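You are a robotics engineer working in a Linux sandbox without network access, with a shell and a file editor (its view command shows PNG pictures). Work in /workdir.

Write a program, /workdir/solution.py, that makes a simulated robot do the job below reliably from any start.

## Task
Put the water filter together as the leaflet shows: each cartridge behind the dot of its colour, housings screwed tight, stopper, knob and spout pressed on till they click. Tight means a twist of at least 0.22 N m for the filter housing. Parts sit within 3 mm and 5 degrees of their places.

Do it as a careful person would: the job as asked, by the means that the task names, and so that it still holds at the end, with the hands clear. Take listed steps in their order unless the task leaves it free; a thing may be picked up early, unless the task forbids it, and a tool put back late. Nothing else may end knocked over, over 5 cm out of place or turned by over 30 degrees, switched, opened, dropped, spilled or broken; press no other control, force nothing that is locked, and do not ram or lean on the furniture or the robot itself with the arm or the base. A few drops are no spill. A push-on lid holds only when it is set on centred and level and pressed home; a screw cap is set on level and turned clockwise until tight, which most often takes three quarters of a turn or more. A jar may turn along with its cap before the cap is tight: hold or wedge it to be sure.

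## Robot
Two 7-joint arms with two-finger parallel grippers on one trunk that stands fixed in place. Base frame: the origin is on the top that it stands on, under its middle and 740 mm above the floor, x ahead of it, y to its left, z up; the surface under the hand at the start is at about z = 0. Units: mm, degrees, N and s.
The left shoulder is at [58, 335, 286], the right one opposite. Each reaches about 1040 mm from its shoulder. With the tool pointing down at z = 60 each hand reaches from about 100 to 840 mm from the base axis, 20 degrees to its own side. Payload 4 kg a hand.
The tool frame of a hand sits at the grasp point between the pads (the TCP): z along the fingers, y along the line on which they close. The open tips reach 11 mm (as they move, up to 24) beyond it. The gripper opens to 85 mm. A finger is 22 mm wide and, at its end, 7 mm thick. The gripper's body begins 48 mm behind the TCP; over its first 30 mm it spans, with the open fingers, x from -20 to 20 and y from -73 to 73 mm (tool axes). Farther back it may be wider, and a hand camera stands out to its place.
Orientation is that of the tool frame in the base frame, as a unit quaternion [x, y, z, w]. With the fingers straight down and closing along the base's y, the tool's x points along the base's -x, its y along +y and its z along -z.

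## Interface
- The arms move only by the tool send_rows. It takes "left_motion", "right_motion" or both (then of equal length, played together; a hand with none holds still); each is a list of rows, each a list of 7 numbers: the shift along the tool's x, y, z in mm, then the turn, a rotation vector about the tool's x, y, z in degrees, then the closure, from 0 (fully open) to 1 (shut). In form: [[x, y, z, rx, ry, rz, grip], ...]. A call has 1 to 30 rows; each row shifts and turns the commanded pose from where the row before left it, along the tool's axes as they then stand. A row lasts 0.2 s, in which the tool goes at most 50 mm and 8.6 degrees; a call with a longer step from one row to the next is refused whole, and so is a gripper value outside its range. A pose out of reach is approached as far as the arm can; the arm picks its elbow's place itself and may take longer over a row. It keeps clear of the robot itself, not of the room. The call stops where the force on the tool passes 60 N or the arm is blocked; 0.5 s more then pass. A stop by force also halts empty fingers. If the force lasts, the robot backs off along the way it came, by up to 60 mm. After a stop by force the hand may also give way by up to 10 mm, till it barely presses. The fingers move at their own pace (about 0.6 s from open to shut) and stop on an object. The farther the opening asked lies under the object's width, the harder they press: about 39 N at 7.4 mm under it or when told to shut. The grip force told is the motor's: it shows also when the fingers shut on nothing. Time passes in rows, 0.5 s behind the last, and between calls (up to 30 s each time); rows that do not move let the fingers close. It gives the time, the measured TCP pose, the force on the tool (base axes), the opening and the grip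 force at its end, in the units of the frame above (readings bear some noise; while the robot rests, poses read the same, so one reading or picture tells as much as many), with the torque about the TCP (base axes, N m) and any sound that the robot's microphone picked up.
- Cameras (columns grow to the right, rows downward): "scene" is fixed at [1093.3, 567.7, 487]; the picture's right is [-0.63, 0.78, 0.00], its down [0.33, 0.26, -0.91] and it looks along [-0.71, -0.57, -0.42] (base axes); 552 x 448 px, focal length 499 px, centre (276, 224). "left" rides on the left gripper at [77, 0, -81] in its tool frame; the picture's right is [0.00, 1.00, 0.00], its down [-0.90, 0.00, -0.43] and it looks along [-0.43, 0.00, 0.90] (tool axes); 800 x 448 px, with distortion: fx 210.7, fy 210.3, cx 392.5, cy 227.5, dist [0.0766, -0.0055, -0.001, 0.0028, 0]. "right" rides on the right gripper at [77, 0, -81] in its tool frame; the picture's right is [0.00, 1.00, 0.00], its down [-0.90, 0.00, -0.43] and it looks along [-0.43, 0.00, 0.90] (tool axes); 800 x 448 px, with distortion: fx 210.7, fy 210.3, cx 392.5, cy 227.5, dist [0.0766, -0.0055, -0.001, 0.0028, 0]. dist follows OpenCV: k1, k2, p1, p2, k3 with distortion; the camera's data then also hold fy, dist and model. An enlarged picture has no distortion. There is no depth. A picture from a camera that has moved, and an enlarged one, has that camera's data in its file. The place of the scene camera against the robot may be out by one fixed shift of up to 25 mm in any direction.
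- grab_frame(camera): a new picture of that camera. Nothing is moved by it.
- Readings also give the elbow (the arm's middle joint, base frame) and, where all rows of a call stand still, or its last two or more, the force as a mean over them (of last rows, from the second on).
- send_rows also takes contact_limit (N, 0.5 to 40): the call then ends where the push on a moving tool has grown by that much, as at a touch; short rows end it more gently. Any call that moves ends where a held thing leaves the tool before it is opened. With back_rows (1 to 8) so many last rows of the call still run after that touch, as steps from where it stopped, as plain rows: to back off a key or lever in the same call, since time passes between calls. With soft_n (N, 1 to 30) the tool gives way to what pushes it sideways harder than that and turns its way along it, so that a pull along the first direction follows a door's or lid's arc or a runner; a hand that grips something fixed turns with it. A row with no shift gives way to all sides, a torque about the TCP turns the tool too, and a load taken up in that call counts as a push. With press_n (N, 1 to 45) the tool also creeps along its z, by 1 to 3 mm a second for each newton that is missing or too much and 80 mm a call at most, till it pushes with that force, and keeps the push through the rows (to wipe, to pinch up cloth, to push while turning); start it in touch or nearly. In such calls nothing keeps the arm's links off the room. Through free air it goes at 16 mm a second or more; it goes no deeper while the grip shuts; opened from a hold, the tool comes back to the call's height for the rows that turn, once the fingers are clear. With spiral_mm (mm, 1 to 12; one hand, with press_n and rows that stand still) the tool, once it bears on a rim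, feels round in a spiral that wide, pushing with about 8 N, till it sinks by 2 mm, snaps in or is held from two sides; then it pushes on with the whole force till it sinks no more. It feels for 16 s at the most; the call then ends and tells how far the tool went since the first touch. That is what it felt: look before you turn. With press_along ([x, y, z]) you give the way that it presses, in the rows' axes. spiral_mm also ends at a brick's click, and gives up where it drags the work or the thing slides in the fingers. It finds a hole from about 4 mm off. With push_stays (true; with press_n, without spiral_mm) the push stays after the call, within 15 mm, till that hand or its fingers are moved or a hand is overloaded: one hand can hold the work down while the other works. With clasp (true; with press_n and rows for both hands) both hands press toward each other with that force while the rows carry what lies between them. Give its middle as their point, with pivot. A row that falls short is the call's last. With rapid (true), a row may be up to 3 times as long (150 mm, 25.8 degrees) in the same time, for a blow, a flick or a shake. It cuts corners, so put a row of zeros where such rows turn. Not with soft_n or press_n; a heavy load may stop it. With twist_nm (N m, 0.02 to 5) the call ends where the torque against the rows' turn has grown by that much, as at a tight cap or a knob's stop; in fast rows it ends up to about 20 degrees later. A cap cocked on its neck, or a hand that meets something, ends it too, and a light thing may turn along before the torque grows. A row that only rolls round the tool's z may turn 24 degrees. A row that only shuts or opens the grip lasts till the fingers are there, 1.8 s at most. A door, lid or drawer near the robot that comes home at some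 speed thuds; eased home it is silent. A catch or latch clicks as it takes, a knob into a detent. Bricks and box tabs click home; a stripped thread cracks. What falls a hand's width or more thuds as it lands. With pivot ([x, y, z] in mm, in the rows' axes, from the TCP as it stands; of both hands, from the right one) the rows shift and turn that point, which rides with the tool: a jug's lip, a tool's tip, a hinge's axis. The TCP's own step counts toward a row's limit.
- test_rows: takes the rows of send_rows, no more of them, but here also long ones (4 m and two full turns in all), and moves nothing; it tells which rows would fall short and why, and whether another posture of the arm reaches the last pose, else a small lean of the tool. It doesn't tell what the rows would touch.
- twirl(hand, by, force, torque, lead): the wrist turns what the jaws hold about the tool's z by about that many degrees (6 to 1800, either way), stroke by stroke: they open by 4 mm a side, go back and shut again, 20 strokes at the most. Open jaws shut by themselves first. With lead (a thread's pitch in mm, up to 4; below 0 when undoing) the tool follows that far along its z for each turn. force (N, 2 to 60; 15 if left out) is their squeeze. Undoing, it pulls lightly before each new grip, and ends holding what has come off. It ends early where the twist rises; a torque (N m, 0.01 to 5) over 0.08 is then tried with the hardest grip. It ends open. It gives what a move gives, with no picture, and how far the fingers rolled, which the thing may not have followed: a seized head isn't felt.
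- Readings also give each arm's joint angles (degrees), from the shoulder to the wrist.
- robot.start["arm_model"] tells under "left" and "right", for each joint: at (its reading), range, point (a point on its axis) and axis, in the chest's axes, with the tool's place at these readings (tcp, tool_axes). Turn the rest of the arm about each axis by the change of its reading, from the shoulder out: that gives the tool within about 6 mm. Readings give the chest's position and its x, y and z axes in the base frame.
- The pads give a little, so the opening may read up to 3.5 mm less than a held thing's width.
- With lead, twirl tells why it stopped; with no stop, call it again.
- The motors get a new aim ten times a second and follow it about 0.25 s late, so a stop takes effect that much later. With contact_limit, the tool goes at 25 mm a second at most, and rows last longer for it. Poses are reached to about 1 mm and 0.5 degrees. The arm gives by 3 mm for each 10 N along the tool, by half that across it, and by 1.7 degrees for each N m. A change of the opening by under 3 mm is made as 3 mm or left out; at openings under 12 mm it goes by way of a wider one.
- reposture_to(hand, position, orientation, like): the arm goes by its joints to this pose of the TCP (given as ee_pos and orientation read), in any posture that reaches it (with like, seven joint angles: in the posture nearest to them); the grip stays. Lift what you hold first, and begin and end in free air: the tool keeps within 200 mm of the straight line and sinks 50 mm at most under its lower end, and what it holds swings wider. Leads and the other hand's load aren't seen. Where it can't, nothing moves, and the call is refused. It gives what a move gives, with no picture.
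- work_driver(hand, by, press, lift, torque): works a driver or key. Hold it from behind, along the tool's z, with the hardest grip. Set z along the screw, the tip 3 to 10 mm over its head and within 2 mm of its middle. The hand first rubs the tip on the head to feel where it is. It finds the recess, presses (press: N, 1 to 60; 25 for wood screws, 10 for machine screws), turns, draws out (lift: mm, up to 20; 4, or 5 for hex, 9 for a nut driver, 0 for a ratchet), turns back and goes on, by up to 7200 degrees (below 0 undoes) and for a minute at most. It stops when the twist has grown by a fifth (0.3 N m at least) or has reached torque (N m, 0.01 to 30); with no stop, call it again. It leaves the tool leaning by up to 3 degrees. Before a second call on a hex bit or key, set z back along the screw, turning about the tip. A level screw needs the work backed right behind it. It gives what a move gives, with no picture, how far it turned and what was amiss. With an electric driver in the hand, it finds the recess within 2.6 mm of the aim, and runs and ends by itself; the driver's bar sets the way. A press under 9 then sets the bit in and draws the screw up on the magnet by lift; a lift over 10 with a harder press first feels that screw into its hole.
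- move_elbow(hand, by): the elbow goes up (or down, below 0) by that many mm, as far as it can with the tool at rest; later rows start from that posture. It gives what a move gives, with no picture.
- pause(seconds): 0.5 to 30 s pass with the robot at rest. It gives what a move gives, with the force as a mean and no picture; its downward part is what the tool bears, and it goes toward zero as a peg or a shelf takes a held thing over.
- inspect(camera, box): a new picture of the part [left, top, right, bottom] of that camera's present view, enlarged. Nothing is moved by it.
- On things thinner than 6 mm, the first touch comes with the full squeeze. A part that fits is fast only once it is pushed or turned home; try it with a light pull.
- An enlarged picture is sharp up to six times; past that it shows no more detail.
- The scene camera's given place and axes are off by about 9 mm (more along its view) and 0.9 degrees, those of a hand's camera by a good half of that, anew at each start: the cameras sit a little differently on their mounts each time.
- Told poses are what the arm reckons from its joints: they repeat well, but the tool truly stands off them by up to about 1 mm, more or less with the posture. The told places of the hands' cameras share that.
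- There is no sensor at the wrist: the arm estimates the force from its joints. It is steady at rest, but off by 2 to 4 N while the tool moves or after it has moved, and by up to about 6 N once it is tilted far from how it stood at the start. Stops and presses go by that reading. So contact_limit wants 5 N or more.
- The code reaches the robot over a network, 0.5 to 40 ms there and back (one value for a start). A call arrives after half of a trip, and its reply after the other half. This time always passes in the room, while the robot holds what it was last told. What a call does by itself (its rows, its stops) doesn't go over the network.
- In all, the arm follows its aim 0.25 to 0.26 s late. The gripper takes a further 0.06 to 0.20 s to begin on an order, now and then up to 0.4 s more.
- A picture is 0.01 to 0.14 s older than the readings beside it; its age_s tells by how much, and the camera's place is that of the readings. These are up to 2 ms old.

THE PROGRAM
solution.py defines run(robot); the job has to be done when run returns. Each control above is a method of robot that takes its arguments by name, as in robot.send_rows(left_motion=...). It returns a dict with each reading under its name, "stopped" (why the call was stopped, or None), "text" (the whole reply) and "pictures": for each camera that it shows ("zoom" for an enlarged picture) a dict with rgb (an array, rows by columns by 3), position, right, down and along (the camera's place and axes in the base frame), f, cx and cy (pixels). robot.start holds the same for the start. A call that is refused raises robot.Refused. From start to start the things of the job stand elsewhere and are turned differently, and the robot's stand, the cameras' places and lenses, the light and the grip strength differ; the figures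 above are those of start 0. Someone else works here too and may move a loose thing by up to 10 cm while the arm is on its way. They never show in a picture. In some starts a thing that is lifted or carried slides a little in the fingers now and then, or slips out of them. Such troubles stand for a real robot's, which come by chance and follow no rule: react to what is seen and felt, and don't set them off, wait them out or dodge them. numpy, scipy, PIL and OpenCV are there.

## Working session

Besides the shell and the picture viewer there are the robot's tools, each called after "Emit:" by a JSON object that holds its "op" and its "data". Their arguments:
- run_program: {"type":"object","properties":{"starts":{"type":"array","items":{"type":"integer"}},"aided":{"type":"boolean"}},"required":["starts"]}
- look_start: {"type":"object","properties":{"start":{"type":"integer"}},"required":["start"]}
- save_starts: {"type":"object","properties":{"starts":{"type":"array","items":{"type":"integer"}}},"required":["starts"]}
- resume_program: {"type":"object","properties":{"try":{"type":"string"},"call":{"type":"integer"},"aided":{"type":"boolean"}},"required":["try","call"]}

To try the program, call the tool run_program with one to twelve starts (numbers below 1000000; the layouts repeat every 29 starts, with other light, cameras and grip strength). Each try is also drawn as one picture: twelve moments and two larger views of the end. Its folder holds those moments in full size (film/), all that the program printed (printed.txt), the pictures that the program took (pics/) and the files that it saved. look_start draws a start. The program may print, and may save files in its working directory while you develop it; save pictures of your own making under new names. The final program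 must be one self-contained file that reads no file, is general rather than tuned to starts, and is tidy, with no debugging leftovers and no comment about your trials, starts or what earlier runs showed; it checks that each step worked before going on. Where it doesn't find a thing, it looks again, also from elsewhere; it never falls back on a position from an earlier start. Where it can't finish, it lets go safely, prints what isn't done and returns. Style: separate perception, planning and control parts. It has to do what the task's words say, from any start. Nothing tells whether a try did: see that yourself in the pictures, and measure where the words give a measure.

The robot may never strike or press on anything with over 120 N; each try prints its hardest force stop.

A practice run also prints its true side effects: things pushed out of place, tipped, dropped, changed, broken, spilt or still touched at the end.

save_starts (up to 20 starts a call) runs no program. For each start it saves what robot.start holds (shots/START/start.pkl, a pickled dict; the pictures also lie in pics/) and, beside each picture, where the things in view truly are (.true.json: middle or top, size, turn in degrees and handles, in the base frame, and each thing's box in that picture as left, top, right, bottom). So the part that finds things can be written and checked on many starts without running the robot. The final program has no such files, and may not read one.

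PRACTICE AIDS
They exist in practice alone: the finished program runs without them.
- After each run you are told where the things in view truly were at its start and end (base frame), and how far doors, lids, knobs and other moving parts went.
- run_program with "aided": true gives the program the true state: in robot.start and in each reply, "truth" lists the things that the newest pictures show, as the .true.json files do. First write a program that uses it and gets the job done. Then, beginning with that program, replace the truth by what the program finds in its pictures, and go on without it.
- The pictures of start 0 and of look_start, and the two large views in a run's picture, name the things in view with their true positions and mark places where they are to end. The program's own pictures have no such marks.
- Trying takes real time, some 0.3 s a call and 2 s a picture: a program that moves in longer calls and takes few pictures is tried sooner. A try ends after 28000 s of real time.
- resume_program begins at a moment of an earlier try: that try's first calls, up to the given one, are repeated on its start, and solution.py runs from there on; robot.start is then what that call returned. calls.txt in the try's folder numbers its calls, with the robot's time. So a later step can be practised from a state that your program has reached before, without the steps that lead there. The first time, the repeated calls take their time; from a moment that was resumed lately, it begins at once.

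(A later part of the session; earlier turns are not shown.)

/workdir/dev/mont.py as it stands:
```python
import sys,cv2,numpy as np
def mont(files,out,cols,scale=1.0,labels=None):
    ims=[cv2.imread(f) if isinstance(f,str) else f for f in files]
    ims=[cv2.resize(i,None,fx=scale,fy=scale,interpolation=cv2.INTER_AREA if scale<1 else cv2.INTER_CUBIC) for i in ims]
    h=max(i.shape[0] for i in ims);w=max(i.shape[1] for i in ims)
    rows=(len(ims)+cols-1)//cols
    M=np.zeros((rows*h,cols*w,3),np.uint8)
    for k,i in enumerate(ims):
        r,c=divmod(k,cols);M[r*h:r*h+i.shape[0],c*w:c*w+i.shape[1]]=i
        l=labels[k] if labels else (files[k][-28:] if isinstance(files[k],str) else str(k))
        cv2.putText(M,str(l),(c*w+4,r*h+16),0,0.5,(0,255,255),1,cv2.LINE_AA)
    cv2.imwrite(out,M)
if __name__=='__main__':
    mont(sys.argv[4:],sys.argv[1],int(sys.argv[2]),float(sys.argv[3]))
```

```bash
cd /workdir && cat src/42_handling.py src/50_job.py dev/log.py
```

```text
# ======================================================================
# Control: picking, placing and fastening
# ======================================================================

TOUCH = 8.0                             # N, ends a guarded move
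PRESS_FORCES = (18, 24, 30, 37, 45)     # N, tried in turn till a part clicks
TIGHT = 0.45                            # N m, twice what a housing needs
THREAD_PITCH = 3.0


@dataclass
class Hold:
    """A thing in the hand: its pose in the tool frame, and where it was taken from."""
    thing: Thing
    grip: Grip
    pose: Pose
    source: Pose


class Fitter(Scout):
    """Handles the parts."""

    def __init__(self, robot):
        super().__init__(robot)
        self.hold, self.last_seen = None, {}

    def move(self, target, stride=30.0, **options):
        stopped = self.rig.line(self.hand, target, stride, **options)
        self.check_hold()
        if stopped and "contact_limit" not in options:
            raise Trouble(stopped)
        return stopped

    def lose(self, thing, point, why):
        thing.pose, self.last_seen[thing] = None, point
        raise Trouble(f"the {thing.kind.name} {why}")

    def check_hold(self):
        hold = self.hold
        if hold and self.rig.width(self.hand) < max(hold.grip.width - 8, 3):
            self.hold = None
            self.lose(hold.thing, self.tool.p, "slipped out of the fingers")

    def back_off(self):
        """Takes the empty hand into free air."""
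        tool, spheres = self.tool, hand_spheres(self.rig.width(self.hand))
        planner = self.planner()
        if planner.hand_clearance([tool], spheres)[0] < FREE_AIR:
            way = planner.way_out(tool, spheres, [-tool.z, EZ], 30)
            self.move(tool.shifted(way[0] if way else -70 * tool.z), 5, contact_limit=20)

    def reach_for(self, thing, pick):
        """Brings the open fingers about a thing, looking from afar and from near; returns the tool's aim."""
        rig, hand, grip = self.rig, self.hand, pick.grip
        thing.pose = pick.source
        rig.set_opening(hand, grip.opening)
        self.travel(pick.posture)
        rig.rest(hand)
        views, planned = [], pick.source @ grip.pose
        if self.scene.review([rig.wide_view(hand)], thing):
            raise Trouble("something has been moved")
        for back in (pick.approach, np.zeros(3)):
            before = thing.middle
            views.append(self.study(thing, views))
            if views[-1] is None:
                self.lose(thing, before, "is not where it was")
            aim = thing.pose @ grip.pose
            if aim.gap(planned)[0] > (7 if back.any() else 4):
                raise Trouble(f"the {thing.kind.name} is a little off where it was")
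            planned = aim
            if back.any():
                self.move(aim.shifted(back))
            early = aim.backed(2) if thing.kind is RING else aim
            if self.move(early, 4, contact_limit=TOUCH) and self.tool.gap(early)[0] > 2.5:
                self.back_off()
                self.lose(thing, before, "was met by the fingers too early")
        return aim

    def take(self, thing, pick):
        """Grips a thing."""
        rig, hand, grip = self.rig, self.hand, pick.grip
        aim = self.reach_for(thing, pick)
        if thing.kind is RING:
            self.move(aim.raised(-2.5), 1, contact_limit=6)
            self.move(self.tool.raised(0.6))
        rig.set_opening(hand, 0)
        rig.rest(hand)
        if abs(rig.width(hand) - grip.width + 0.5) > 3.5:
            rig.set_opening(hand, grip.opening)
            self.lose(thing, thing.middle, "is not between the fingers as it should be")
        residual = (self.tool.inv() @ aim).p * [1, 0, thing.kind is not RING]
        self.hold = Hold(thing, grip, grip.pose.inv().shifted(residual), thing.pose)

    def lift(self, pick):
        """Lifts the held thing clear; tells whether it came, which a part that is fast does not."""
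        start = self.tool
        if self.move(start.shifted(unit(pick.lift) * 14), 1.5, contact_limit=TOUCH):
            self.move(start)
            return False
        self.move(start.shifted(pick.lift), 20)
        return True

    def study_hold(self):
        """Measures how the held thing lies in the hand, since it may have slid."""
        hold, tool, kind = self.hold, self.tool, self.hold.thing.kind
        prior = tool @ hold.pose
        view = self.rig.close_view(self.hand, prior.apply(kind.hull), 16)
        spread = np.array([1.0, 0.3, 3.0, 0.4, 1.5, 0.5] if hold.grip.upright else [3.0, 0.3, 3.0, 0.5, 3.0, 0.5])
        if kind is RING:
            spread = np.array([1.0, 0.7, 0.7, 2.0, 3.0, 0.0])
        fits = [fit(kind, [view], prior, spread * wider, tool.R, coarse=2.0 * wider ** 0.5, fine=0.25)
                for wider in (1, 3)]
        pose, quality = fits[fits[1][1] > fits[0][1] + 0.08]
        if quality > PRESENT:
            hold.pose = tool.inv() @ pose

    def carry(self, targets):
        """Brings the held thing over the easiest of the targets."""
        hold, kind = self.hold, self.hold.thing.kind
        planner = self.planner(without=hold.thing)
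        placement = plan_placement(planner, self.scene.thing_solids(hold.thing), kind, hold.grip, targets, planner.now)
        if placement is None:
            raise Trouble(f"no way to set the {kind.name} down there")
        try:
            self.travel(placement.posture, laden(kind, hold.pose, hold.grip.width), hold.thing)
        finally:
            self.check_hold()
        self.move((placement.target @ hold.pose.inv()).shifted(placement.hover))
        return placement

    def lower(self, placement, first_touch):
        """Lowers the held thing till it bears on something, feeling for the opening if it stops on a rim.

        `first_touch` tells how far above its target it may first meet anything.
        """
        hold, rig = self.hold, self.rig
        for _ in range(3):
            self.study_hold()
            aim = placement.target @ hold.pose.inv()

            def height():
                return self.tool.p[2] - aim.p[2]

            self.move(aim.shifted(placement.hover))
            self.move(aim.raised(min(first_touch + 18, placement.hover[2])), 15)
            if hold.thing.kind is RING:
                self.move(aim, 2, contact_limit=TOUCH)
            else:
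                self.move(aim.raised(-5), 2.5, contact_limit=TOUCH)
            if first_touch > 5 and 1.5 < height() < 20:
                rig.push(self.hand, 10, soft_n=3)
            if first_touch > 5 and 3.2 < height() < 20:
                rig.push(self.hand, 10, spiral_mm=5)
            self.check_hold()
            if height() < (3.2 if first_touch > 5 else 8):
                return
            self.move(self.tool.raised(placement.hover[2] - height()), 15)
        raise Trouble(f"the {hold.thing.kind.name} does not go down into its place")

    def let_go(self, pose, retreat):
        """Releases the held thing, which is at a pose, and draws back."""
        hold, self.hold = self.hold, None
        hold.thing.pose = pose
        if self.rig.width(self.hand) < hold.grip.width + 6:
            self.rig.set_opening(self.hand, hold.grip.width + 9)
        start = self.tool
        self.move(start.shifted(unit(retreat) * 12), 4)
        self.move(start.shifted(retreat), 20)

    def set_down(self, targets):
        placement = self.carry(targets)
        self.lower(placement, 0)
        self.let_go(placement.target, placement.retreat)

    def press_home(self):
        """Pushes down ever harder; tells whether something clicked."""
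        before = self.rig.clicks
        for force in PRESS_FORCES:
            self.rig.push(self.hand, force, soft_n=3)
            if self.rig.clicks > before:
                return True
        return False

    def press_from_above(self, thing, seat):
        """Presses a loose part home with the shut fingertips; tells whether it clicked."""
        top = seat.loose.apply(EZ * (thing.kind.hull[:, 2].max() + fingertip(0)))
        planner = self.planner(without=thing)
        tools = [Pose(top, R) for R in [tool_down(yaw) for yaw in range(0, 360, 15)]]
        options = [(planner.posture([tool.raised(50), tool]), tool) for tool, room
                   in zip(tools, planner.hand_clearance(tools, hand_spheres(0))) if room > 8]
        options = [(*found, tool) for found, tool in options if found]
        if not options:
            raise Trouble(f"no way to press on the {thing.kind.name}")
        _, posture, tool = min(options, key=lambda option: option[0])
        self.rig.set_opening(self.hand, 0)
        self.travel(posture)
        self.move(tool.raised(10), 20)
        before = self.rig.clicks
        self.move(tool.raised(-4), 2, contact_limit=TOUCH)
        clicked = self.rig.clicks > before or self.press_home()
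        self.move(tool.raised(70), 15)
        self.rig.set_opening(self.hand, FULL_OPENING)
        return clicked

    def screw_tight(self):
        """Turns the held housing till the twist is high enough; tells whether it got there."""
        rig, hand = self.rig, self.hand
        for by in (1000, 400):
            stopped = rig.twirl(hand, by=by, force=40, torque=TIGHT, lead=THREAD_PITCH)
            if stopped:
                break
        roll = rig.joints()[hand][6]
        rig.roll(hand, (roll.clip(-140, 140) - roll) * rig.arms[hand].signs[6])
        return "torque" in str(stopped)

    def put_away(self):
        """Sets whatever the hand holds down safely and takes the hand into free air."""
        if self.hold:
            hold, scene = self.hold, self.scene
            way = self.planner(without=hold.thing).way_out(
                self.tool, laden(hold.thing.kind, hold.pose, hold.grip.width), [EZ], 0)
            self.move(self.tool.shifted(way[0] if way else EZ * 100), 3, contact_limit=15)
            spots = [Pose(spot) @ resting(hold.thing.kind, hold.source.R) for spot in spare_spots(scene, hold.thing, self.tool.p)]
            for targets in [[hold.source]] + [[pose.turned(turn(EZ, yaw), pose.p) for yaw in range(0, 360, 30)]
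                                              for pose in spots]:
                try:
                    if self.hold:
                        self.set_down(targets)
                except Trouble as trouble:
                    print("Could not put it there:", trouble)
        if self.hold:
            self.move(self.tool.raised(-self.tool.p[2]), 3, contact_limit=TOUCH)
            self.let_go(self.tool @ self.hold.pose, -70 * self.tool.z)
        self.back_off()


# ======================================================================
# The job
# ======================================================================

ATTEMPTS = 7
ARM_CHANGE = 9.0


class Assembler(Fitter):
    """Fills the base's seats in the leaflet's order."""

    def __init__(self, robot):
        super().__init__(robot)
        self.steps = []

    def plan(self, thing, options, goals):
        planners = {hand: (self.planner(hand, thing), ARM_CHANGE * (hand != self.hand))
                    for hand in (self.hand, other_hand(self.hand))}
        return plan_transfer(planners, self.scene.thing_solids(thing), thing, options, goals)

    def plan_mounting(self, thing, seat):
        """A transfer to the seat; a housing is only ever turned from above, so it is only taken so."""
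        kind = thing.kind
        upright = [grip for grip in GRIPS[kind] if grip.upright]
        if kind is SPOUT:
            return (self.plan(thing, upright, [[seat.loose]])
                    or not seat.holds(thing) and self.plan(thing, GRIPS[kind], [[seat.loose], spins(seat.loose)]))
        return self.plan(thing, upright if kind is HOUSING else GRIPS[kind], [spins(seat.loose)])

    def plan_regrip(self, thing):
        """A transfer to a spare spot, from where a thing can be taken in a better way."""
        kind = thing.kind
        spots = spare_spots(self.scene, thing, thing.middle * [1, 1, 0])
        stands = [] if kind in (STOPPER, SPOUT) else [[Pose(spot) @ rest for rest in spins(Pose(np.zeros(3)))]
                                                      for spot in spots]
        plan = self.plan(thing, GRIPS[kind], stands)
        lying = [[Pose(spot) @ pose for rest in fallen(kind)[:-1:3] for pose in lookalikes(kind, rest)[::12]]
                 for spot in spots]
        return plan or self.plan(thing, GRIPS[kind], lying)

    def candidates(self, seat):
        """The loose things that can fill a seat, the handiest first."""
        things = [thing for thing in self.scene.of_kind(seat.kind) if not thing.mounted]
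        for thing in things:
            if not thing.pose:
                self.seek(thing, self.last_seen.get(thing, self.scene.base.p))
        return sorted(things, key=lambda thing: np.linalg.norm(thing.middle - seat.home.p)
                      + 1000 * (abs(thing.pose.z[2]) < 0.9))

    def fill(self, seat):
        """Mounts a part on a seat, by way of a regrip or two where it lies badly."""
        for _ in range(3):
            things = self.candidates(seat)
            for thing in things:
                plan = self.plan_mounting(thing, seat)
                if plan and (self.mount(thing, seat, *plan) or seat.part):
                    return
                if plan:
                    break
            else:
                self.regrip(things)

    def regrip(self, things):
        for thing in things:
            plan = self.plan_regrip(thing)
            if plan:
                hand, pick, targets = plan
                self.use(hand)
                self.take(thing, pick)
                if not self.lift(pick):
                    self.let_go(thing.pose, pick.approach)
                    raise Trouble(f"the {thing.kind.name} is caught on something")
                return self.set_down(targets)
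        raise Trouble(f"no way to take the {things[0].kind.name}")

    def mount(self, thing, seat, hand, pick, targets):
        """Brings a thing to its seat and fastens it; returns False where it has to be gripped anew for that."""
        kind, seated = thing.kind, seat.holds(thing)
        self.use(hand)
        self.take(thing, pick)
        clicks = self.rig.clicks
        if self.lift(pick):
            placement = self.carry(targets)
            self.lower(placement, seat.mouth.p[2] - seat.loose.p[2])
            pose, retreat, fast = placement.target, placement.retreat, self.rig.clicks > clicks
        elif seated:
            pose, retreat, fast = thing.pose, pick.approach, True
        else:
            self.let_go(thing.pose, pick.approach)
            raise Trouble(f"the {kind.name} is caught on something")
        if kind is HOUSING:
            fast = self.screw_tight()
        elif kind is SPOUT and pick.grip.upright:
            fast = fast or self.press_home()
        self.let_go(pose, retreat)
        if kind is SPOUT and not pick.grip.upright:
            return False
        if kind in (KNOB, STOPPER):
            fast = fast or self.press_from_above(thing, seat)
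        if not self.sits_home(thing, seat):
            self.lose(thing, seat.home.p, "does not sit in its place")
        if not fast and kind in (KNOB, STOPPER, HOUSING, SPOUT):
            raise Trouble(f"the {kind.name} is not fast yet")
        thing.pose, thing.mounted, seat.part = seat.home, True, thing
        return True

    def audit(self):
        """Checks that the rings and cartridges, which are not fastened, still sit where no housing covers them."""
        seats = [seat for step in self.steps[1:3] for seat, cover in zip(step, self.steps[3])
                 if seat.part and not cover.part]
        if seats and self.go_look(self.viewpoints(self.hand, self.scene.base.apply([-25, 15, DECK]), 330)):
            for seat in seats:
                if not self.sits_home(seat.part, seat):
                    print(f"The {seat.name} has left its place.")
                    self.last_seen[seat.part] = seat.home.p
                    seat.part.pose, seat.part.mounted, seat.part = None, False, None

    def open_seats(self):
        """The empty seats of the first step that has any."""
        return next(filter(None, ([seat for seat in step if not seat.part] for step in self.steps)), [])

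    def assemble(self):
        dots = self.get_to_know()
        self.steps = leaflet_steps(self.scene.base, dots)
        while self.open_seats():
            seats = self.open_seats()
            seat = min(seats, key=lambda seat: seat.attempts)
            if seat.attempts >= ATTEMPTS:
                raise Trouble(f"gave up on the {seat.name}")
            seat.attempts += 1
            try:
                self.fill(seat)
            except Trouble as trouble:
                print(f"{seat.name}: {trouble}")
                self.put_away()
            if len(seats) == 1 and seat.kind not in (KNOB, STOPPER):
                self.audit()

    def leave(self):
        """Lets go of everything and takes the hands clear."""
        if self.hand:
            self.put_away()
            self.park()


def run(robot):
    assembler = Assembler(robot)
    for stage in (assembler.assemble, assembler.leave):
        try:
            stage()
        except Trouble as trouble:
            print("Stopped:", trouble)
    undone = [seat.name for step in assembler.steps for seat in step if not seat.part]
    if not assembler.steps:
        print("Not done: nothing is mounted.")
    else:
        print("Not done: " + ", ".join(undone) + "." if undone else "The filter is put together.")

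# ---- development logging (never part of the final file) ----
import time as _time, pickle as _pickle, traceback as _tb, builtins as _bi
np.set_printoptions(precision=1,suppress=True,linewidth=200)
_LOG=open('log.txt','w');_T0=_time.process_time();_ST={'n':0,'pic':0,'truth':[],'depth':0,'fit':0}
def log(*a): _bi.print(*a,file=_LOG,flush=True)
def print(*a): log('PRINT',*a);_bi.print(*[str(x)[:150] for x in a])
_NAMES={'tap knob':KNOB,'drain stopper':STOPPER,'sealing ring':RING,'filter housing':HOUSING,'filter spout':SPOUT,'small block':BLOCK,'ribbed board':BOARD,'filter leaflet':LEAFLET,**{c+' cartridge':k for c,k in CARTRIDGES.items()}}
class _Spy:
    def __init__(s,robot): s._r=robot;s.start=robot.start;s.Refused=robot.Refused
    def __getattr__(s,name):
        def call(**a):
            _ST['n']+=1
            try: r=getattr(s._r,name)(**a)
            except s.Refused as e: log('   REFUSED',name,str(e)[:200]);raise
            if name in('inspect','grab_frame'):
                _ST['truth']=r.get('truth',[]);return r
            _ST['r']={k:v for k,v in r.items() if k.startswith(('left_','right_'))}
            h=a.get('hand') or ('left' if 'left_motion' in a else 'right')
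            extra={k[:70]:v for k,v in r.items() if k not in('pictures','text','truth','time','stopped') and not k.startswith(('left_','right_','chest','stopped in','stops so')) and 'joints allow' not in k}
            opts={k:v for k,v in a.items() if k not in('hand','left_motion','right_motion','position','orientation','like','press_along')}
            log(f"    #{_ST['n']} {r['time']:.0f}s {name[:4]} {h[0]} {r[h+'_ee_pos']} F{r[h+'_contact_force']} w{r[h+'_gripper_width']}",opts or '',(r['stopped'] or '').replace('the force on the tool changed by as much as was asked','TOUCH').split('; the commanded')[0][:200],str(extra)[:300] if extra else '',
                np.round(a['like']).astype(int).tolist() if 'like' in a else '',('dq %.0f'%np.abs(np.array(r[h+'_joint angles'])-a['like']).max()) if 'like' in a and np.abs(np.array(r[h+'_joint angles'])-a['like']).max()>4 else '')
            return r
        return call
def keep(name,view,**more):
    png=cv2.imencode('.png',view.rgb[...,::-1].clip(0,255).astype(np.uint8))[1];mask=cv2.imencode('.png',(view.free>.5).astype(np.uint8))[1]
    _pickle.dump(dict(png=png,mask=mask,hand=view.hand,told=(view.told.p,view.told.R),pose=(view.pose.p,view.pose.R),focal=view.focal,centre=view.centre,dist=view.dist,readings=_ST.get('r'),**more),open(name+'.pkl','wb'))
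def _centre(kind,pose):
    if kind is LEAFLET: return pose.apply([0,96.5,133])
    h=kind.hull;return pose.apply((h.min(0)+h.max(0))/2)
def _err(kind,pose):
    T=[t for t in _ST['truth'] if _NAMES.get(t['name']) is kind]
    if not T: return ''
    t=min(T,key=lambda t:np.linalg.norm(_centre(kind,pose)-t['centre']))
    return f"err{_centre(kind,pose)-t['centre']} tilt {angle_between(pose.z,EZ):.0f}/{t['tilt']}"+(f" yaw {heading(pose.R[:,0]):.0f}/{t['yaw']}" if kind is SPOUT else '')
_fit=fit
def fit(kind,views,prior,spread,axes,hiders=(),start=None,coarse=2.0,fine=0.0):
    pose,q=_fit(kind,views,prior,spread,axes,hiders,start,coarse,fine)
    if fine:
        _ST['fit']+=1;n=f"fit{_ST['fit']:03d}"
        log(f"   {n} {kind.name} v{len(views)} q{q:.2f} d{(pose.apply(kind.middle)-prior.apply(kind.middle))@axes} r{rotvec(pose.R@prior.R.T)@axes}",_err(kind,pose))
        keep(n,views[-1],kind=kind.name,prior=(prior.p,prior.R),result=(pose.p,pose.R),spread=spread,axes=axes,q=q,truth=_ST['truth'])
    return pose,q
def _trace(cls,name,show=lambda r:''):
    f=getattr(cls,name)
    def g(s,*a,**k):
        t=_time.process_time();log(' '*_ST['depth']+'>',name,*[x.name if isinstance(x,(Seat,Kind)) else x.kind.name if isinstance(x,Thing) else x for x in a if isinstance(x,(Seat,Thing,str,Kind))]);_ST['depth']+=1
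        try: r=f(s,*a,**k)
        finally: _ST['depth']-=1
        if show(r) or _time.process_time()-t>4: log(' '*_ST['depth']+'<',name,show(r),'cpu %.0f'%(_time.process_time()-t))
        return r
    setattr(cls,name,g)
def _showplan(r):
    if not r: return 'none'
    h,p,t=r;return f"{h} cost {p.cost:.0f} gripcost {p.grip.cost:.0f} z{p.grip.pose.z.round(2).tolist()} open {p.grip.opening} in{p.approach} lift{p.lift} q{p.posture.round()} to {t[0].p}"
for _n in('fill','regrip','take','carry','lower','let_go','put_away','seek','audit','screw_tight','calibrate','look_everywhere','back_off'): _trace(Assembler,_n)
for _n in('sits_home','press_from_above','press_home','lift','get_to_know'): _trace(Assembler,_n,str)
_trace(Assembler,'plan',_showplan)
_find=Scene.find
def _find2(s,kind,views,area,least=LIKELY):
    t=_time.process_time();miss=[x for x in s.of_kind(kind) if not x.pose];r=_find(s,kind,views,area,least)
    if miss: log('   find',kind.name,[(round(float(x.quality),2),_centre(kind,x.pose).round().tolist(),round(angle_between(x.pose.z,EZ))) if x.pose else None for x in miss],'cpu %.0f'%(_time.process_time()-t))
    if miss and s.views is not views:
        _ST['pic']+=1
        for i,v in enumerate(views): keep(f"seek{_ST['pic']}_{i}",v,kind=kind.name,area=area,truth=_ST['truth'],things=[(x.kind.name,(x.pose.p,x.pose.R) if x.pose and x not in miss else None) for x in s.things])
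    return r
Scene.find=_find2
_gtk=Assembler.get_to_know
def _gtk2(s):
    r=_gtk(s);b=s.scene.base
    log('base',b.p,heading(b.R[:,0]),{h:(o.p,rotvec(o.R)) for h,o in s.rig.offsets.items()},{h:g.round(2).tolist() for h,g in s.rig.gains.items()})
    for i,v in enumerate(s.scene.views): keep(f'wide{i}',v)
    _pickle.dump(dict(base=(b.p,b.R),things=[(x.kind.name,(x.pose.p,x.pose.R) if x.pose else None) for x in s.scene.things],joints=s.rig.joints(),hand=s.hand,start={k:v for k,v in s.rig.robot.start.items() if k!='pictures'}),open('world.pkl','wb'))
    if SURVEY_ONLY: raise Trouble('survey only')
    return r
Assembler.get_to_know=_gtk2
_sm=sight_marks
def sight_marks(*a):
    r=_sm(*a);log('   marks',len(r));_ST['cal']=_ST.get('cal',0)+1;keep(f"cal{_ST['cal']}",a[0],base=(a[1].p,a[1].R),marks=[x[1:] for x in r]);return r
_run=run
def run(robot):
    try: _run(_Spy(robot))
    except Exception: log(_tb.format_exc());raise
    finally: log('END cpu %.0f'%(_time.process_time()-_T0))
SURVEY_ONLY=False
```

```bash
cd /workdir && cat dev/lib.py dev/t16.py && ls runs | tail -12 && ls runs/015_start68 | head -50 && head -c 5000 runs/015_start68/log.txt; nproc
```

```text
import glob,pickle,sys,numpy as np,cv2
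_src=''.join(open(f).read() for f in sorted(glob.glob('/workdir/src/[0-9]*.py')))
import types,linecache
_m=types.ModuleType('sol');sys.modules['sol']=_m
open('/workdir/dev/_sol.py','w').write(_src)
exec(compile(_src,'/workdir/dev/_sol.py','exec'),_m.__dict__)
globals().update({k:v for k,v in _m.__dict__.items() if not k.startswith('__')})
from mont import mont
np.set_printoptions(precision=2,suppress=True,linewidth=170)
def loadv(f,off=None):
    d=pickle.load(open(f if f.endswith('.pkl') else f+'.pkl','rb'));R=d['told'][1]
    if 'png' in d: d['rgb']=cv2.imdecode(d['png'],1)[...,::-1]
    told=Pose(*d['told'])
    if 'mask' in d: v=View(d['rgb'].astype(np.float32),Pose(*d['pose']),d['focal'],d['centre'],d['dist'],cv2.imdecode(d['mask'],0).astype(np.float32),d['hand'],told)
    else:
        pic=dict(rgb=d['rgb'],position=d['told'][0],right=R[:,0],down=R[:,1],along=R[:,2],f=d['focal'][0],fy=d['focal'][1],cx=d['centre'][0],cy=d['centre'][1],dist=d['dist'] if d['dist'].any() else None)
        v=hand_view(pic,d['hand'],Pose(*d['tool']),d['opening'],told.inv()@Pose(*d['pose']) if off is None else off,1.0)
    v.d={k:x for k,x in d.items() if k not in('rgb','png','mask')}
    return v
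def draw(v,kind,pose,im=None,col=(0,255,0),hiders=()):
    im=bgr(v.rgb) if im is None else im
    p,t=outline(kind,pose,v.pose.p,200);P=pose.apply(p);P=P[unhidden(P,v.pose.p,hiders)]
    for q in v.project(P): cv2.circle(im,(int(round(q[0]*8)),int(round(q[1]*8))),6,col,-1,cv2.LINE_AA,3)
    return im
KN={'tap knob':KNOB,'drain stopper':STOPPER,'sealing ring':RING,'filter housing':HOUSING,'filter spout':SPOUT,'small block':BLOCK,'ribbed board':BOARD,'filter leaflet':LEAFLET,**{c+' cartridge':k for c,k in CARTRIDGES.items()}}
def truth_centre(kind,pose):
    if kind is LEAFLET: return pose.apply([0,96.5,133])
    h=kind.hull;return pose.apply((h.min(0)+h.max(0))/2)
def bgr(a,g=.8): return (255*(np.clip(a,0,255)/255.)**g)[...,::-1].astype(np.uint8).copy()
def sideplan(v,pose,xr,zr,res,step=10):
    """plane through the axis of pose facing the camera, with grid"""
    z=pose.z;x=unit(np.cross(z,v.pose.p-pose.p));return gridplan(v,Pose(pose.p,np.c_[x,z,np.cross(x,z)]),xr,zr,res,step)
def gridplan(v,F,xr,zr,res,step=10):
    c=F@Pose([np.mean(xr),np.mean(zr),0]);im=bgr(v.plan(c,((xr[1]-xr[0])/2,(zr[1]-zr[0])/2),res,v.rgb))[::-1].copy()
    for a in range(int(np.ceil(xr[0]/step))*step,xr[1],step):
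        for b in range(int(np.ceil(zr[0]/step))*step,zr[1],step):
            cv2.circle(im,(int(round((a-xr[0])/res)),int(round((zr[1]-b)/res))),1,(0,0,255) if a==0 or b==0 else (0,255,0),-1)
    return im
import sys;sys.path.insert(0,'dev')
from lib import *
d=sys.argv[1];B0=np.array(list(map(float,sys.argv[2:5])))
st=pickle.load(open(d+'/start.pkl','rb'));chest=Pose(st['chest position'],np.array(st['chest axes']).T);arms={h:Arm(st['arm_model'][h],chest) for h in HANDS}
vs=[loadv(f'{d}/cal{i}') for i in range(1,len(glob.glob(d+'/cal*.pkl'))+1)];vs=[v for v in vs if len(v.d['marks'])>=4]
for v in vs:
    r=v.d['readings'];v.q=np.array(r[v.hand+'_joint angles']);v.T=Pose(r[v.hand+'_ee_pos'],Rotation.from_quat(r[v.hand+'_orientation']).as_matrix())
def run(name,n,sig,corr,V=vs,show=False):
    def f(x,V=V,prior=True):
        B=flat_pose(*(B0+x[:3]));out=[]
        for v in V:
            y=x[3:].reshape(2,-1)[HANDS.index(v.hand)];C=corr(v,y[6:])@v.told@Pose(y[:3],from_rotvec(y[3:6]))
            out+=[(v.project(B.apply(m),C)-p)*v.pixel_size(B.apply(m))/.1 for m,p in v.d['marks']]
        return np.concatenate(out+[x[3:]/np.tile([5,5,8,.7,.7,.7,*sig],2)]*prior)
    r=least_squares(f,np.zeros(3+2*(6+n)));e=f(r.x,vs,False)*.1
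    print(name,'rms all %.2f max %.2f'%(e.std(),abs(e).max()),'base',r.x[:3]);print('   ',r.x[3:9+n],'\n   ',r.x[9+n:])
I=Pose(np.zeros(3))
def about(v,y): return Pose(v.T.p+y[:3],from_rotvec(y[3:]))@Pose(-v.T.p)
def joint(v,y): a=arms[v.hand];return a.pose(v.q+y[:7])@a.pose(v.q).inv()
print(len(vs))
run('plain',0,[],lambda v,y:I)
run('tcp',6,[.7]*3+[.4]*3,about)
run('joint',7,[.2]*7,joint)
run('joint+tcp',13,[.2]*7+[.7]*3+[.4]*3,lambda v,y:about(v,y[7:])@joint(v,y))
012_start43
012_start45
012_start48
012_start51
012_start56
013_start60
013_start63
013_start68
014_start60
014_start68
015_start63
015_start68
cal1.pkl
cal10.pkl
cal11.pkl
cal12.pkl
cal13.pkl
cal14.pkl
cal15.pkl
cal16.pkl
cal17.pkl
cal18.pkl
cal19.pkl
cal2.pkl
cal20.pkl
cal21.pkl
cal22.pkl
cal23.pkl
cal24.pkl
cal3.pkl
cal4.pkl
cal5.pkl
cal6.pkl
cal7.pkl
cal8.pkl
cal9.pkl
calls.txt
film
film.png
log.txt
pics
printed.txt
solution.py
start.pkl
> get_to_know
    #1 2s repo r [369.0, -328.6, 452.7] F[1.1, -0.3, -0.1] w85.2    [0, 0, 0, 80, 0, 100, 138] 
    #2 5s repo l [303.6, 66.4, 287.5] F[1.1, -1.0, 1.3] w85.2    [-38, 25, -77, 110, -10, 57, 111] 
    #3 8s repo l [406.0, 67.1, 219.6] F[0.6, -2.2, 1.4] w85.2    [-26, 18, -50, 128, -52, 19, 94] 
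    #4 9s send l [405.9, 67.0, 219.7] F[0.7, -2.2, 1.3] w85.2     
   marks 2
    #6 12s send l [405.9, 67.4, 220.0] F[0.6, -1.9, 0.6] w85.2     
    #7 16s repo l [513.4, 10.9, 246.7] F[0.8, -1.6, 1.0] w85.2    [35, 36, 0, 67, 0, 77, -53] 
    #8 17s send l [513.5, 11.0, 246.7] F[0.8, -1.6, 1.0] w85.2     
   marks 5
    #10 18s repo l [498.1, 85.3, 306.3] F[1.1, -0.9, 0.8] w85.2    [29, 27, 0, 71, 0, 82, -52] 
    #11 20s send l [497.9, 84.7, 305.9] F[1.4, -0.3, 0.2] w85.2     
    #12 21s send l [498.2, 85.2, 306.0] F[1.5, -0.4, 0.0] w85.2     
   marks 3
    #14 22s send l [497.6, 84.8, 306.6] F[1.1, -0.8, -0.6] w85.2     
    #15 24s repo l [450.8, 46.9, 204.7] F[1.2, -1.4, 0.7] w85.2    [68, 41, 71, 95, -54, 80, -152] 
    #16 25s send l [451.2, 46.8, 204.9] F[1.2, -1.3, 1.1] w85.2     
   marks 4
    #18 28s repo l [313.1, 64.0, 197.6] F[0.2, -1.4, 1.5] w85.2    [131, 22, 90, 132, -23, 27, -152] 
    #19 29s send l [313.4, 64.1, 197.7] F[0.4, -1.3, 1.5] w85.2     
   marks 2
    #21 33s send l [313.6, 64.2, 197.5] F[0.5, -0.2, 1.3] w85.2     
    #22 39s repo l [455.8, 83.8, 264.8] F[2.2, -2.4, 3.1] w85.2    [137, -29, 113, 112, -15, 38, 75] 
    #23 40s send l [455.8, 83.9, 264.9] F[2.3, -2.4, 3.2] w85.2     
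   marks 5
    #25 43s send l [456.0, 83.9, 264.2] F[0.8, -1.8, 1.4] w85.2     
    #26 48s repo l [417.9, 100.6, 284.8] F[1.7, -0.5, 1.7] w85.2    [85, 10, 61, 106, -12, 54, -83] 
    #27 48s send l [417.9, 100.8, 283.7] F[1.7, -0.2, 1.8] w85.2     
   marks 4
    #29 51s repo l [472.0, 28.4, 202.1] F[-0.8, -0.2, 1.4] w85.2    [51, 33, 25, 83, -15, 67, -82] 
    #30 52s send l [471.8, 28.4, 202.5] F[-0.7, -0.3, 1.5] w85.2     
   marks 4
    #32 53s repo l [417.1, -9.7, 263.3] F[1.5, -1.5, 0.0] w85.2    [70, 19, 38, 97, -20, 54, -82] 
    #33 56s send l [418.2, -9.2, 264.0] F[1.4, -1.0, 1.1] w85.2     
    #34 57s send l [417.4, -9.4, 263.7] F[1.1, -1.1, 1.3] w85.2     
   marks 4
    #36 60s send l [416.7, -9.5, 263.2] F[0.6, -0.7, 1.5] w85.2     
    #37 62s repo l [402.5, 12.2, 212.3] F[1.4, -1.6, -0.9] w85.2    [28, 30, -24, 87, 14, 68, -89] 
    #38 65s repo l [470.6, 50.1, 259.5] F[1.2, -0.6, 0.2] w85.2    [1, 43, -67, 77, 39, 84, -120] dq 4
    #39 66s send l [470.6, 49.8, 259.3] F[1.5, -0.7, 0.1] w85.2     
   marks 5
    #41 69s repo l [471.2, 31.4, 199.8] F[1.0, -0.9, 1.0] w85.2    [36, 32, 0, 83, 0, 65, -148] 
    #42 70s send l [471.1, 31.4, 199.7] F[1.0, -0.9, 1.1] w85.2     
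   marks 2
    #44 75s send l [471.6, 31.9, 200.3] F[1.4, 0.7, 0.0] w85.2     
    #45 78s repo l [427.0, 22.7, 135.7] F[0.0, -0.5, 0.8] w85.2    [18, 50, -44, 77, 31, 80, 121] 
    #46 80s repo l [503.5, -9.8, 183.6] F[0.4, 0.2, 0.8] w85.2    [37, 39, 0, 73, 0, 68, 144] 
    #47 81s send l [503.4, -9.5, 183.5] F[0.4, 0.2, 0.8] w85.2     
   marks 3
    #49 83s repo l [630.6, 19.5, 244.5] F[0.9, 0.3, 0.5] w85.2    [32, 40, 0, 61, 9, 66, 145] 
    #50 84s send l [630.6, 19.6, 244.5] F[0.9, 0.4, 0.6] w85.2     
    #52 87s repo l [121.9, 81.7, 279.2] F[1.3, -0.1, 0.7] w85.2    [46, -5, -27, 116, -2, 68, 148] 
    #53 88s send l [122.2, 81.4, 279.2] F[1.2, -0.1, 0.6] w85.2     
    #55 91s repo l [369.7, 329.2, 452.1] F[0.8, -0.7, 1.4] w85.2    [0, 0, 0, 80, 0, 100, 148] dq 10
    #56 93s repo r [512.8, 10.0, 296.3] F[-0.1, 0.5, 0.7] w85.2    [37, 37, 0, 56, 0, 87, 138] 
    #57 96s send r [512.6, 9.5, 296.8] F[-1.6, 0.0, -1.7] w85.2     
    #58 100s repo r [512.9, 10.1, 246.7] F[-1.0, -1.5, 0.0] w85.2    [37, 38, 0, 64, 0, 79, -19] 
    #59 100s send r [512.8, 10.1, 246.5] F[-1.0, -1.5, 0.0] w85.2     
   marks 5
    #61 102s send r [513.6, 9.6, 245.8] F[-0.3, 0.7, 0.3] w85.2     
    #62 105s repo r [498.2, 84.1, 306.3] F[0.8, 0.9, 0.3] w85.2    [43, 43, 0, 42, 0, 95, 47] 
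    #63 106s send r [498.2, 84.0, 306.2] F[0.9, 1.0, 0.0] w85.2     
   marks 5
    #65 107s repo r [451.8, 47.2, 204.9] F[-0.3, 0.7, 0.5] w85.2    [48, 47, 0, 56, 7, 90, 46] 
    #66 109s send r [452.3, 46.9, 205.2] F[0.4, 1.5, -0.3] w85.2     
    #67 110s send r [452.1, 47.3, 205.4] F[0.6, 1.4, 0.0] w85.2     
   marks 5
    #69 112s send r [452.0, 48.0, 205.2] F[-0.3, 0.7, 0.0] w85.2     
    #70 115s repo r [588.7, 3.3, 288.8] F[-0.7, 0.0, 0.2] w85.2    [21, 54, -17, 28, -1, 103, 12] 
    #71 116s send r [588.4, 3.6, 288.4] F[-0.7, 0.3, 0.2] w85.2     
   marks 5
    #73 118s send r [588.8, 3.0, 289.2] F[-1.2, 0.5, 0.1] w85.2     
    #74 121s repo r [510.8, -36.9, 285.9] F[-1.2, 1.5, 0.9] w85.2    [19, 35, 0, 66, -24, 85, 107] 
    #75 122s send r [510.9, -36.7, 285.7] F[-1.1, 1.5, 0.9] w85.2     
   marks 5
    #77 126s repo r [314.1, 64.1, 198.2] F[0.9, -0.3, -1.8] w85.2    [73, 27, 0, 98, 29, 58, 36] 
    #78 127s send r [314.1,2
```

```bash
cd /workdir && grep -n "" runs/013_start63/log.txt | sed -n '52,175p' | cut -c1-230
```

```text
52:   find white cartridge [(np.float64(0.75), [278.0, 323.0, 45.0], 0)] cpu 1
53:   find black cartridge [(np.float64(0.84), [354.0, 339.0, 45.0], 0)] cpu 1
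54:   find orange cartridge [(np.float64(0.95), [405.0, 395.0, 45.0], 0)] cpu 0
55:   find ring [(np.float64(0.64), [181.0, 197.0, 20.0], 0), (np.float64(0.57), [182.0, 275.0, 20.0], 0), (np.float64(0.56), [183.0, 353.0, 20.0], 0)] cpu 2
56:   find stopper [(np.float64(0.76), [138.0, 8.0, 26.0], 0)] cpu 0
57:   find spout [(np.float64(0.52), [106.0, -72.0, 74.0], 0)] cpu 3
58:   find knob [(np.float64(0.82), [220.0, 70.0, 11.0], 0)] cpu 2
59:< get_to_know ('white', 'black', 'orange') cpu 43
60:base [334.9 100.5   0.8] -89.92130343618965 {'left': (array([ 1.5,  2.3, -8.5]), array([ 0.1,  0.4, -0.3])), 'right': (array([ 4.7, -0.7, -2.9]), array([ 0. , -0.3,  0.4]))} {'left': [1.0, 0.9900000095367432, 1.0099999904632568
61:> fill knob
62: > plan knob
63: < plan right cost 5 gripcost 0 z[0.0, 0.0, -1.0] open 45 in[-0.  0. 70.] lift[ 0.  0. 40.] q[100.  39.  49. 108. -37.  51. -48.] to [299.1 -34.6  31.8] cpu 1
64: > take knob
65:    #53 104s send r [348.9, -260.8, 279.8] F[-0.8, 1.5, -0.4] w45.1    
66:    #54 107s repo r [220.3, 70.3, 101.0] F[-0.4, 1.6, 1.0] w45.1    
67:    #55 108s send r [220.5, 70.1, 101.3] F[-0.3, 1.7, 1.1] w45.1    
68:   fit001 knob v1 q0.73 d[ 0.4  0.1 -0.2] r[-0. -0.  0.] err[-0.6  0.5  0.2] tilt 0/0
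69:    #58 109s send r [219.7, 71.1, 101.2] F[0.2, 1.8, 0.8] w45.1    
70:    #59 113s send r [219.9, 70.5, 30.4] F[0.3, 0.3, -1.5] w45.1 {'contact_limit': 8.0}   
71:   fit002 knob v1 q0.61 d[0.1 0.1 0.3] r[ 0. -0.  0.] err[-0.4  0.6  0.5] tilt 0/0
72:   fit003 knob v2 q0.66 d[0.  0.1 0.1] r[ 0. -0.  0.] err[-0.6  0.5  0.3] tilt 0/0
73:    #61 114s send r [220.3, 71.0, 32.0] F[0.1, 0.5, -1.9] w45.1 {'contact_limit': 8.0}   
74:    #62 115s send r [220.6, 70.6, 31.5] F[0.4, 0.5, -1.7] w28.8    
75:    #63 116s send r [220.6, 70.5, 31.3] F[0.2, 0.4, -1.8] w28.8    
76: > lift
77:    #64 118s send r [220.2, 71.3, 45.5] F[0.6, 1.2, -0.8] w28.8 {'contact_limit': 8.0}   
78:    #65 119s send r [221.3, 70.2, 71.4] F[-0.6, 1.2, 0.5] w28.8    
79: < lift True cpu 0
80: > carry
81:    #66 121s repo r [299.1, -34.7, 151.9] F[1.3, 1.0, 0.0] w28.8    
82:    #67 122s repo r [298.6, -34.3, 102.1] F[0.1, 0.1, 0.6] w28.8    
83:    #68 123s send r [300.0, -35.1, 102.7] F[-0.1, 1.2, 0.7] w28.8    
84: > lower
85:   fit004 knob v1 q0.70 d[ 0.6  0.1 -0.9] r[-0.1 -0.8  0. ] err[0.3 0.6 1.7] tilt 1/0
86:   fit005 knob v1 q0.68 d[ 0.7  0.3 -1.1] r[ 0.  -0.4  0. ] err[0.3 0.4 1.8] tilt 0/0
87:    #70 124s send r [298.0, -33.5, 101.2] F[0.7, 1.3, 1.1] w28.8    
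88:    #71 125s send r [298.7, -35.1, 88.6] F[0.1, 1.5, -0.3] w28.8    
89:    #72 128s send r [299.3, -34.0, 62.1] F[0.4, 1.6, 1.9] w28.8 {'contact_limit': 8.0} stopped in row 13 (right hand): TOUCH  
90: > let_go
91:    #73 129s send r [299.3, -34.0, 62.1] F[0.6, 1.8, 0.7] w37.6    
92:    #74 130s send r [298.2, -33.5, 74.0] F[1.1, 1.2, 0.0] w37.6    
93:    #75 132s send r [299.3, -34.1, 132.4] F[-1.7, 2.5, -0.2] w37.6    
94: > press_from_above knob knob
95:    #76 133s send r [299.6, -34.1, 132.3] F[-1.4, 2.5, -0.3] w0.0    
96:    #77 134s repo r [298.9, -34.3, 127.6] F[-0.9, 2.7, 0.2] w0.0    
97:    #78 135s send r [298.8, -35.2, 87.6] F[2.0, 4.2, 0.7] w0.0    
98:    #79 137s send r [299.1, -34.6, 76.0] F[0.0, 1.6, 5.4] w0.0 {'contact_limit': 8.0}   
99:  > press_home
100:    #80 138s send r [299.3, -34.5, 75.6] F[-1.8, -0.2, 17.8] w0.0 {'press_n': 18, 'soft_n': 3}   
101:    #81 139s send r [299.1, -34.7, 75.1] F[-1.3, -1.3, 22.8] w0.0 {'press_n': 24, 'soft_n': 3}  {'heard': 'snap'} 
102:  < press_home True cpu 0
103:    #82 141s send r [297.9, -35.3, 138.6] F[-0.1, 0.7, -0.3] w0.0    
104:    #83 142s send r [298.5, -35.5, 138.5] F[0.0, 0.5, -0.4] w84.8    
105: < press_from_above True cpu 0
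106: > sits_home knob knob
107:   fit006 knob v1 q0.80 d[-0.  -0.1  0.1] r[0.5 0.2 0. ] err[0.1 0.4 0.4] tilt 0/0
108: < sits_home True cpu 0
109:> fill stopper
110: > plan stopper
111: < plan right cost 3 gripcost 0 z[0.0, 0.0, -1.0] open 33.5 in[ 0. -0. 70.] lift[ 0.  0. 50.] q[103.  23.  35. 121. -20.  41. -55.] to [291.8 170.4  20.8] cpu 1
112: > take stopper
113:    #85 144s send r [298.4, -35.5, 138.5] F[0.2, 0.9, -0.5] w33.3    
114:    #86 146s repo r [138.3, 7.7, 122.3] F[0.4, 1.3, 0.0] w33.3    
115:    #87 147s send r [138.6, 7.7, 122.2] F[0.2, 1.5, 0.2] w33.3    
116:   fit007 stopper v1 q0.70 d[ 0.7  0.5 -0.3] r[0. 0. 0.] err[0.1 0.4 0.9] tilt 0/0
117:    #90 148s send r [138.4, 8.4, 120.8] F[-0.8, 1.1, 0.1] w33.3    
118:    #91 152s send r [139.6, 8.7, 50.4] F[-1.3, 1.5, 0.2] w33.3 {'contact_limit': 8.0}   
119:   fit008 stopper v1 q0.70 d[ 0.  -0.  -0.1] r[0. 0. 0.] err[0.1 0.4 0.8] tilt 0/0
120:   fit009 stopper v2 q0.70 d[-0.1  0.  -0.2] r[ 0.  0. -0.] err[-0.   0.4  0.7] tilt 0/0
121:    #93 153s send r [139.2, 9.2, 51.9] F[0.1, 0.9, -0.3] w33.3 {'contact_limit': 8.0}   
122:    #94 154s send r [139.3, 9.1, 51.8] F[0.0, 0.7, -0.2] w17.6    
123:    #95 155s send r [139.4, 9.1, 51.8] F[-0.2, 0.9, -0.2] w17.6    
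124: > lift
125:    #96 158s send r [138.8, 8.4, 66.1] F[-0.6, 1.1, 0.5] w17.6 {'contact_limit': 8.0}   
126:    #97 158s send r [140.1, 8.9, 101.4] F[-0.1, 2.6, 0.5] w17.6    
127: < lift True cpu 0
128: > carry
129:    #98 162s repo r [291.7, 170.1, 100.3] F[-0.1, 1.3, -0.4] w17.6    
130:    #99 162s send r [292.5, 170.5, 101.8] F[0.4, 0.8, -0.1] w17.6    
131: > lower
132:   fit010 stopper v1 q0.59 d[ 0.2  0.2 -0.3] r[ 0.1 -0.7  0. ] err[-0.7  0.2  1.1] tilt 1/0
133:   fit011 stopper v1 q0.57 d[ 0.5  0.2 -0.8] r[ 0.2 -1.1 -0.3] err[-0.4  0.3  1.5] tilt 1/0
134:    #101 163s send r [291.2, 170.4, 101.0] F[0.6, 0.7, -0.8] w17.6    
135:    #102 164s send r [292.1, 171.4, 89.4] F[0.9, 1.0, 1.1] w17.6    
136:    #103 168s send r [291.4, 170.7, 61.2] F[0.7, 1.6, 3.0] w17.6 {'contact_limit': 8.0} stopped in row 14 (right hand): TOUCH  
137: > let_go
138:    #104 169s send r [291.3, 170.6, 61.1] F[0.7, 1.9, 2.1] w25.9    
139:    #105 170s send r [291.3, 171.2, 73.4] F[0.7, 1.9, 0.4] w25.9    
140:    #106 171s send r [291.3, 170.4, 131.3] F[1.6, 2.5, 1.0] w25.9    
141: > press_from_above stopper stopper
142:    #107 173s send r [291.4, 170.5, 130.9] F[1.5, 2.6, 1.4] w0.0    
143:    #108 173s repo r [291.5, 170.1, 124.8] F[1.2, 1.7, 1.0] w0.0    
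144:    #109 175s send r [292.2, 171.1, 84.8] F[2.0, 3.1, 1.6] w0.0    
145:    #110 177s send r [291.5, 170.3, 73.0] F[2.0, 1.5, 5.7] w0.0 {'contact_limit': 8.0}   
146:  > press_home
147:    #111 178s send r [291.6, 169.9, 72.0] F[0.0, -1.9, 16.4] w0.0 {'press_n': 18, 'soft_n': 3}  {'heard': 'snap'} 
148:  < press_home True cpu 0
149:    #112 179s send r [291.7, 170.2, 135.7] F[0.5, 3.7, 0.8] w0.0    
150:    #113 181s send r [291.4, 170.5, 134.9] F[0.8, 4.2, 1.5] w85.1    
151: < press_from_above True cpu 0
152: > sits_home stopper stopper
153:   fit012 stopper v1 q0.78 d[ 0.6 -0.5 -0.3] r[ 0. -1.  0.] err[ 0.5 -0.   0. ] tilt 1/0
154: < sits_home True cpu 0
155:> fill ring behind the white dot
156: > plan ring
157: < plan right cost 9 gripcost 0 z[0.0, 0.0, -1.0] open 24 in[-0. -0. 70.] lift[ 0.  0. 40.] q[ 77.  39.  -0.  88.   0.  53. -92.] to [349.7 215.5  45.4] cpu 3
158: > take ring
159:    #115 185s send r [291.5, 170.5, 134.9] F[0.8, 4.0, 1.2] w23.7    
160:    #116 188s repo r [278.8, -9.6, 249.0] F[1.2, 1.8, -0.1] w23.7    
161:    #117 189s repo r [174.0, 173.2, 113.2] F[0.2, 1.9, -0.1] w23.7    
162:    #118 190s send r [174.3, 173.1, 113.7] F[0.0, 2.3, -0.7] w23.7    
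163:   fit013 ring v1 q0.76 d[-0.2 -0.1  0.1] r[ 0.  0. -0.] err[-0.5 -0.   0.9] tilt 0/0
164:    #121 191s send r [174.3, 173.0, 113.7] F[0.1, 2.3, -0.6] w23.7    
165:    #122 196s send r [173.6, 172.0, 45.1] F[1.4, 1.1, 0.5] w23.7 {'contact_limit': 8.0}   
166:   fit014 ring v1 q0.67 d[ 0.5 -0.1 -0.3] r[-0.  0. -0.] err[-0.  -0.1  0.6] tilt 0/0
167:   fit015 ring v2 q0.71 d[ 0.3 -0.1 -0.1] r[-0.  0. -0.] err[-0.2 -0.1  0.7] tilt 0/0
168:    #124 197s send r [174.8, 172.8, 45.7] F[0.7, 1.2, 0.0] w23.7 {'contact_limit': 8.0}   
169:    #125 198s send r [173.2, 173.2, 40.9] F[1.4, 0.8, -0.4] w23.7 {'contact_limit': 6}   
170:    #126 199s send r [173.5, 173.1, 41.1] F[1.2, 0.7, -0.4] w23.7    
171:    #127 200s send r [173.6, 173.6, 41.6] F[1.3, 0.5, 0.2] w7.7    
172:    #128 201s send r [173.7, 173.7, 41.6] F[1.6, 0.5, 0.3] w7.7    
173: > lift
174:    #129 203s send r [174.5, 173.4, 55.6] F[1.5, 1.0, -0.2] w7.7 {'contact_limit': 8.0}   
175:    #130 204s send r [173.5, 173.2, 81.8] F[0.1, 1.5, -0.2] w7.7    
```

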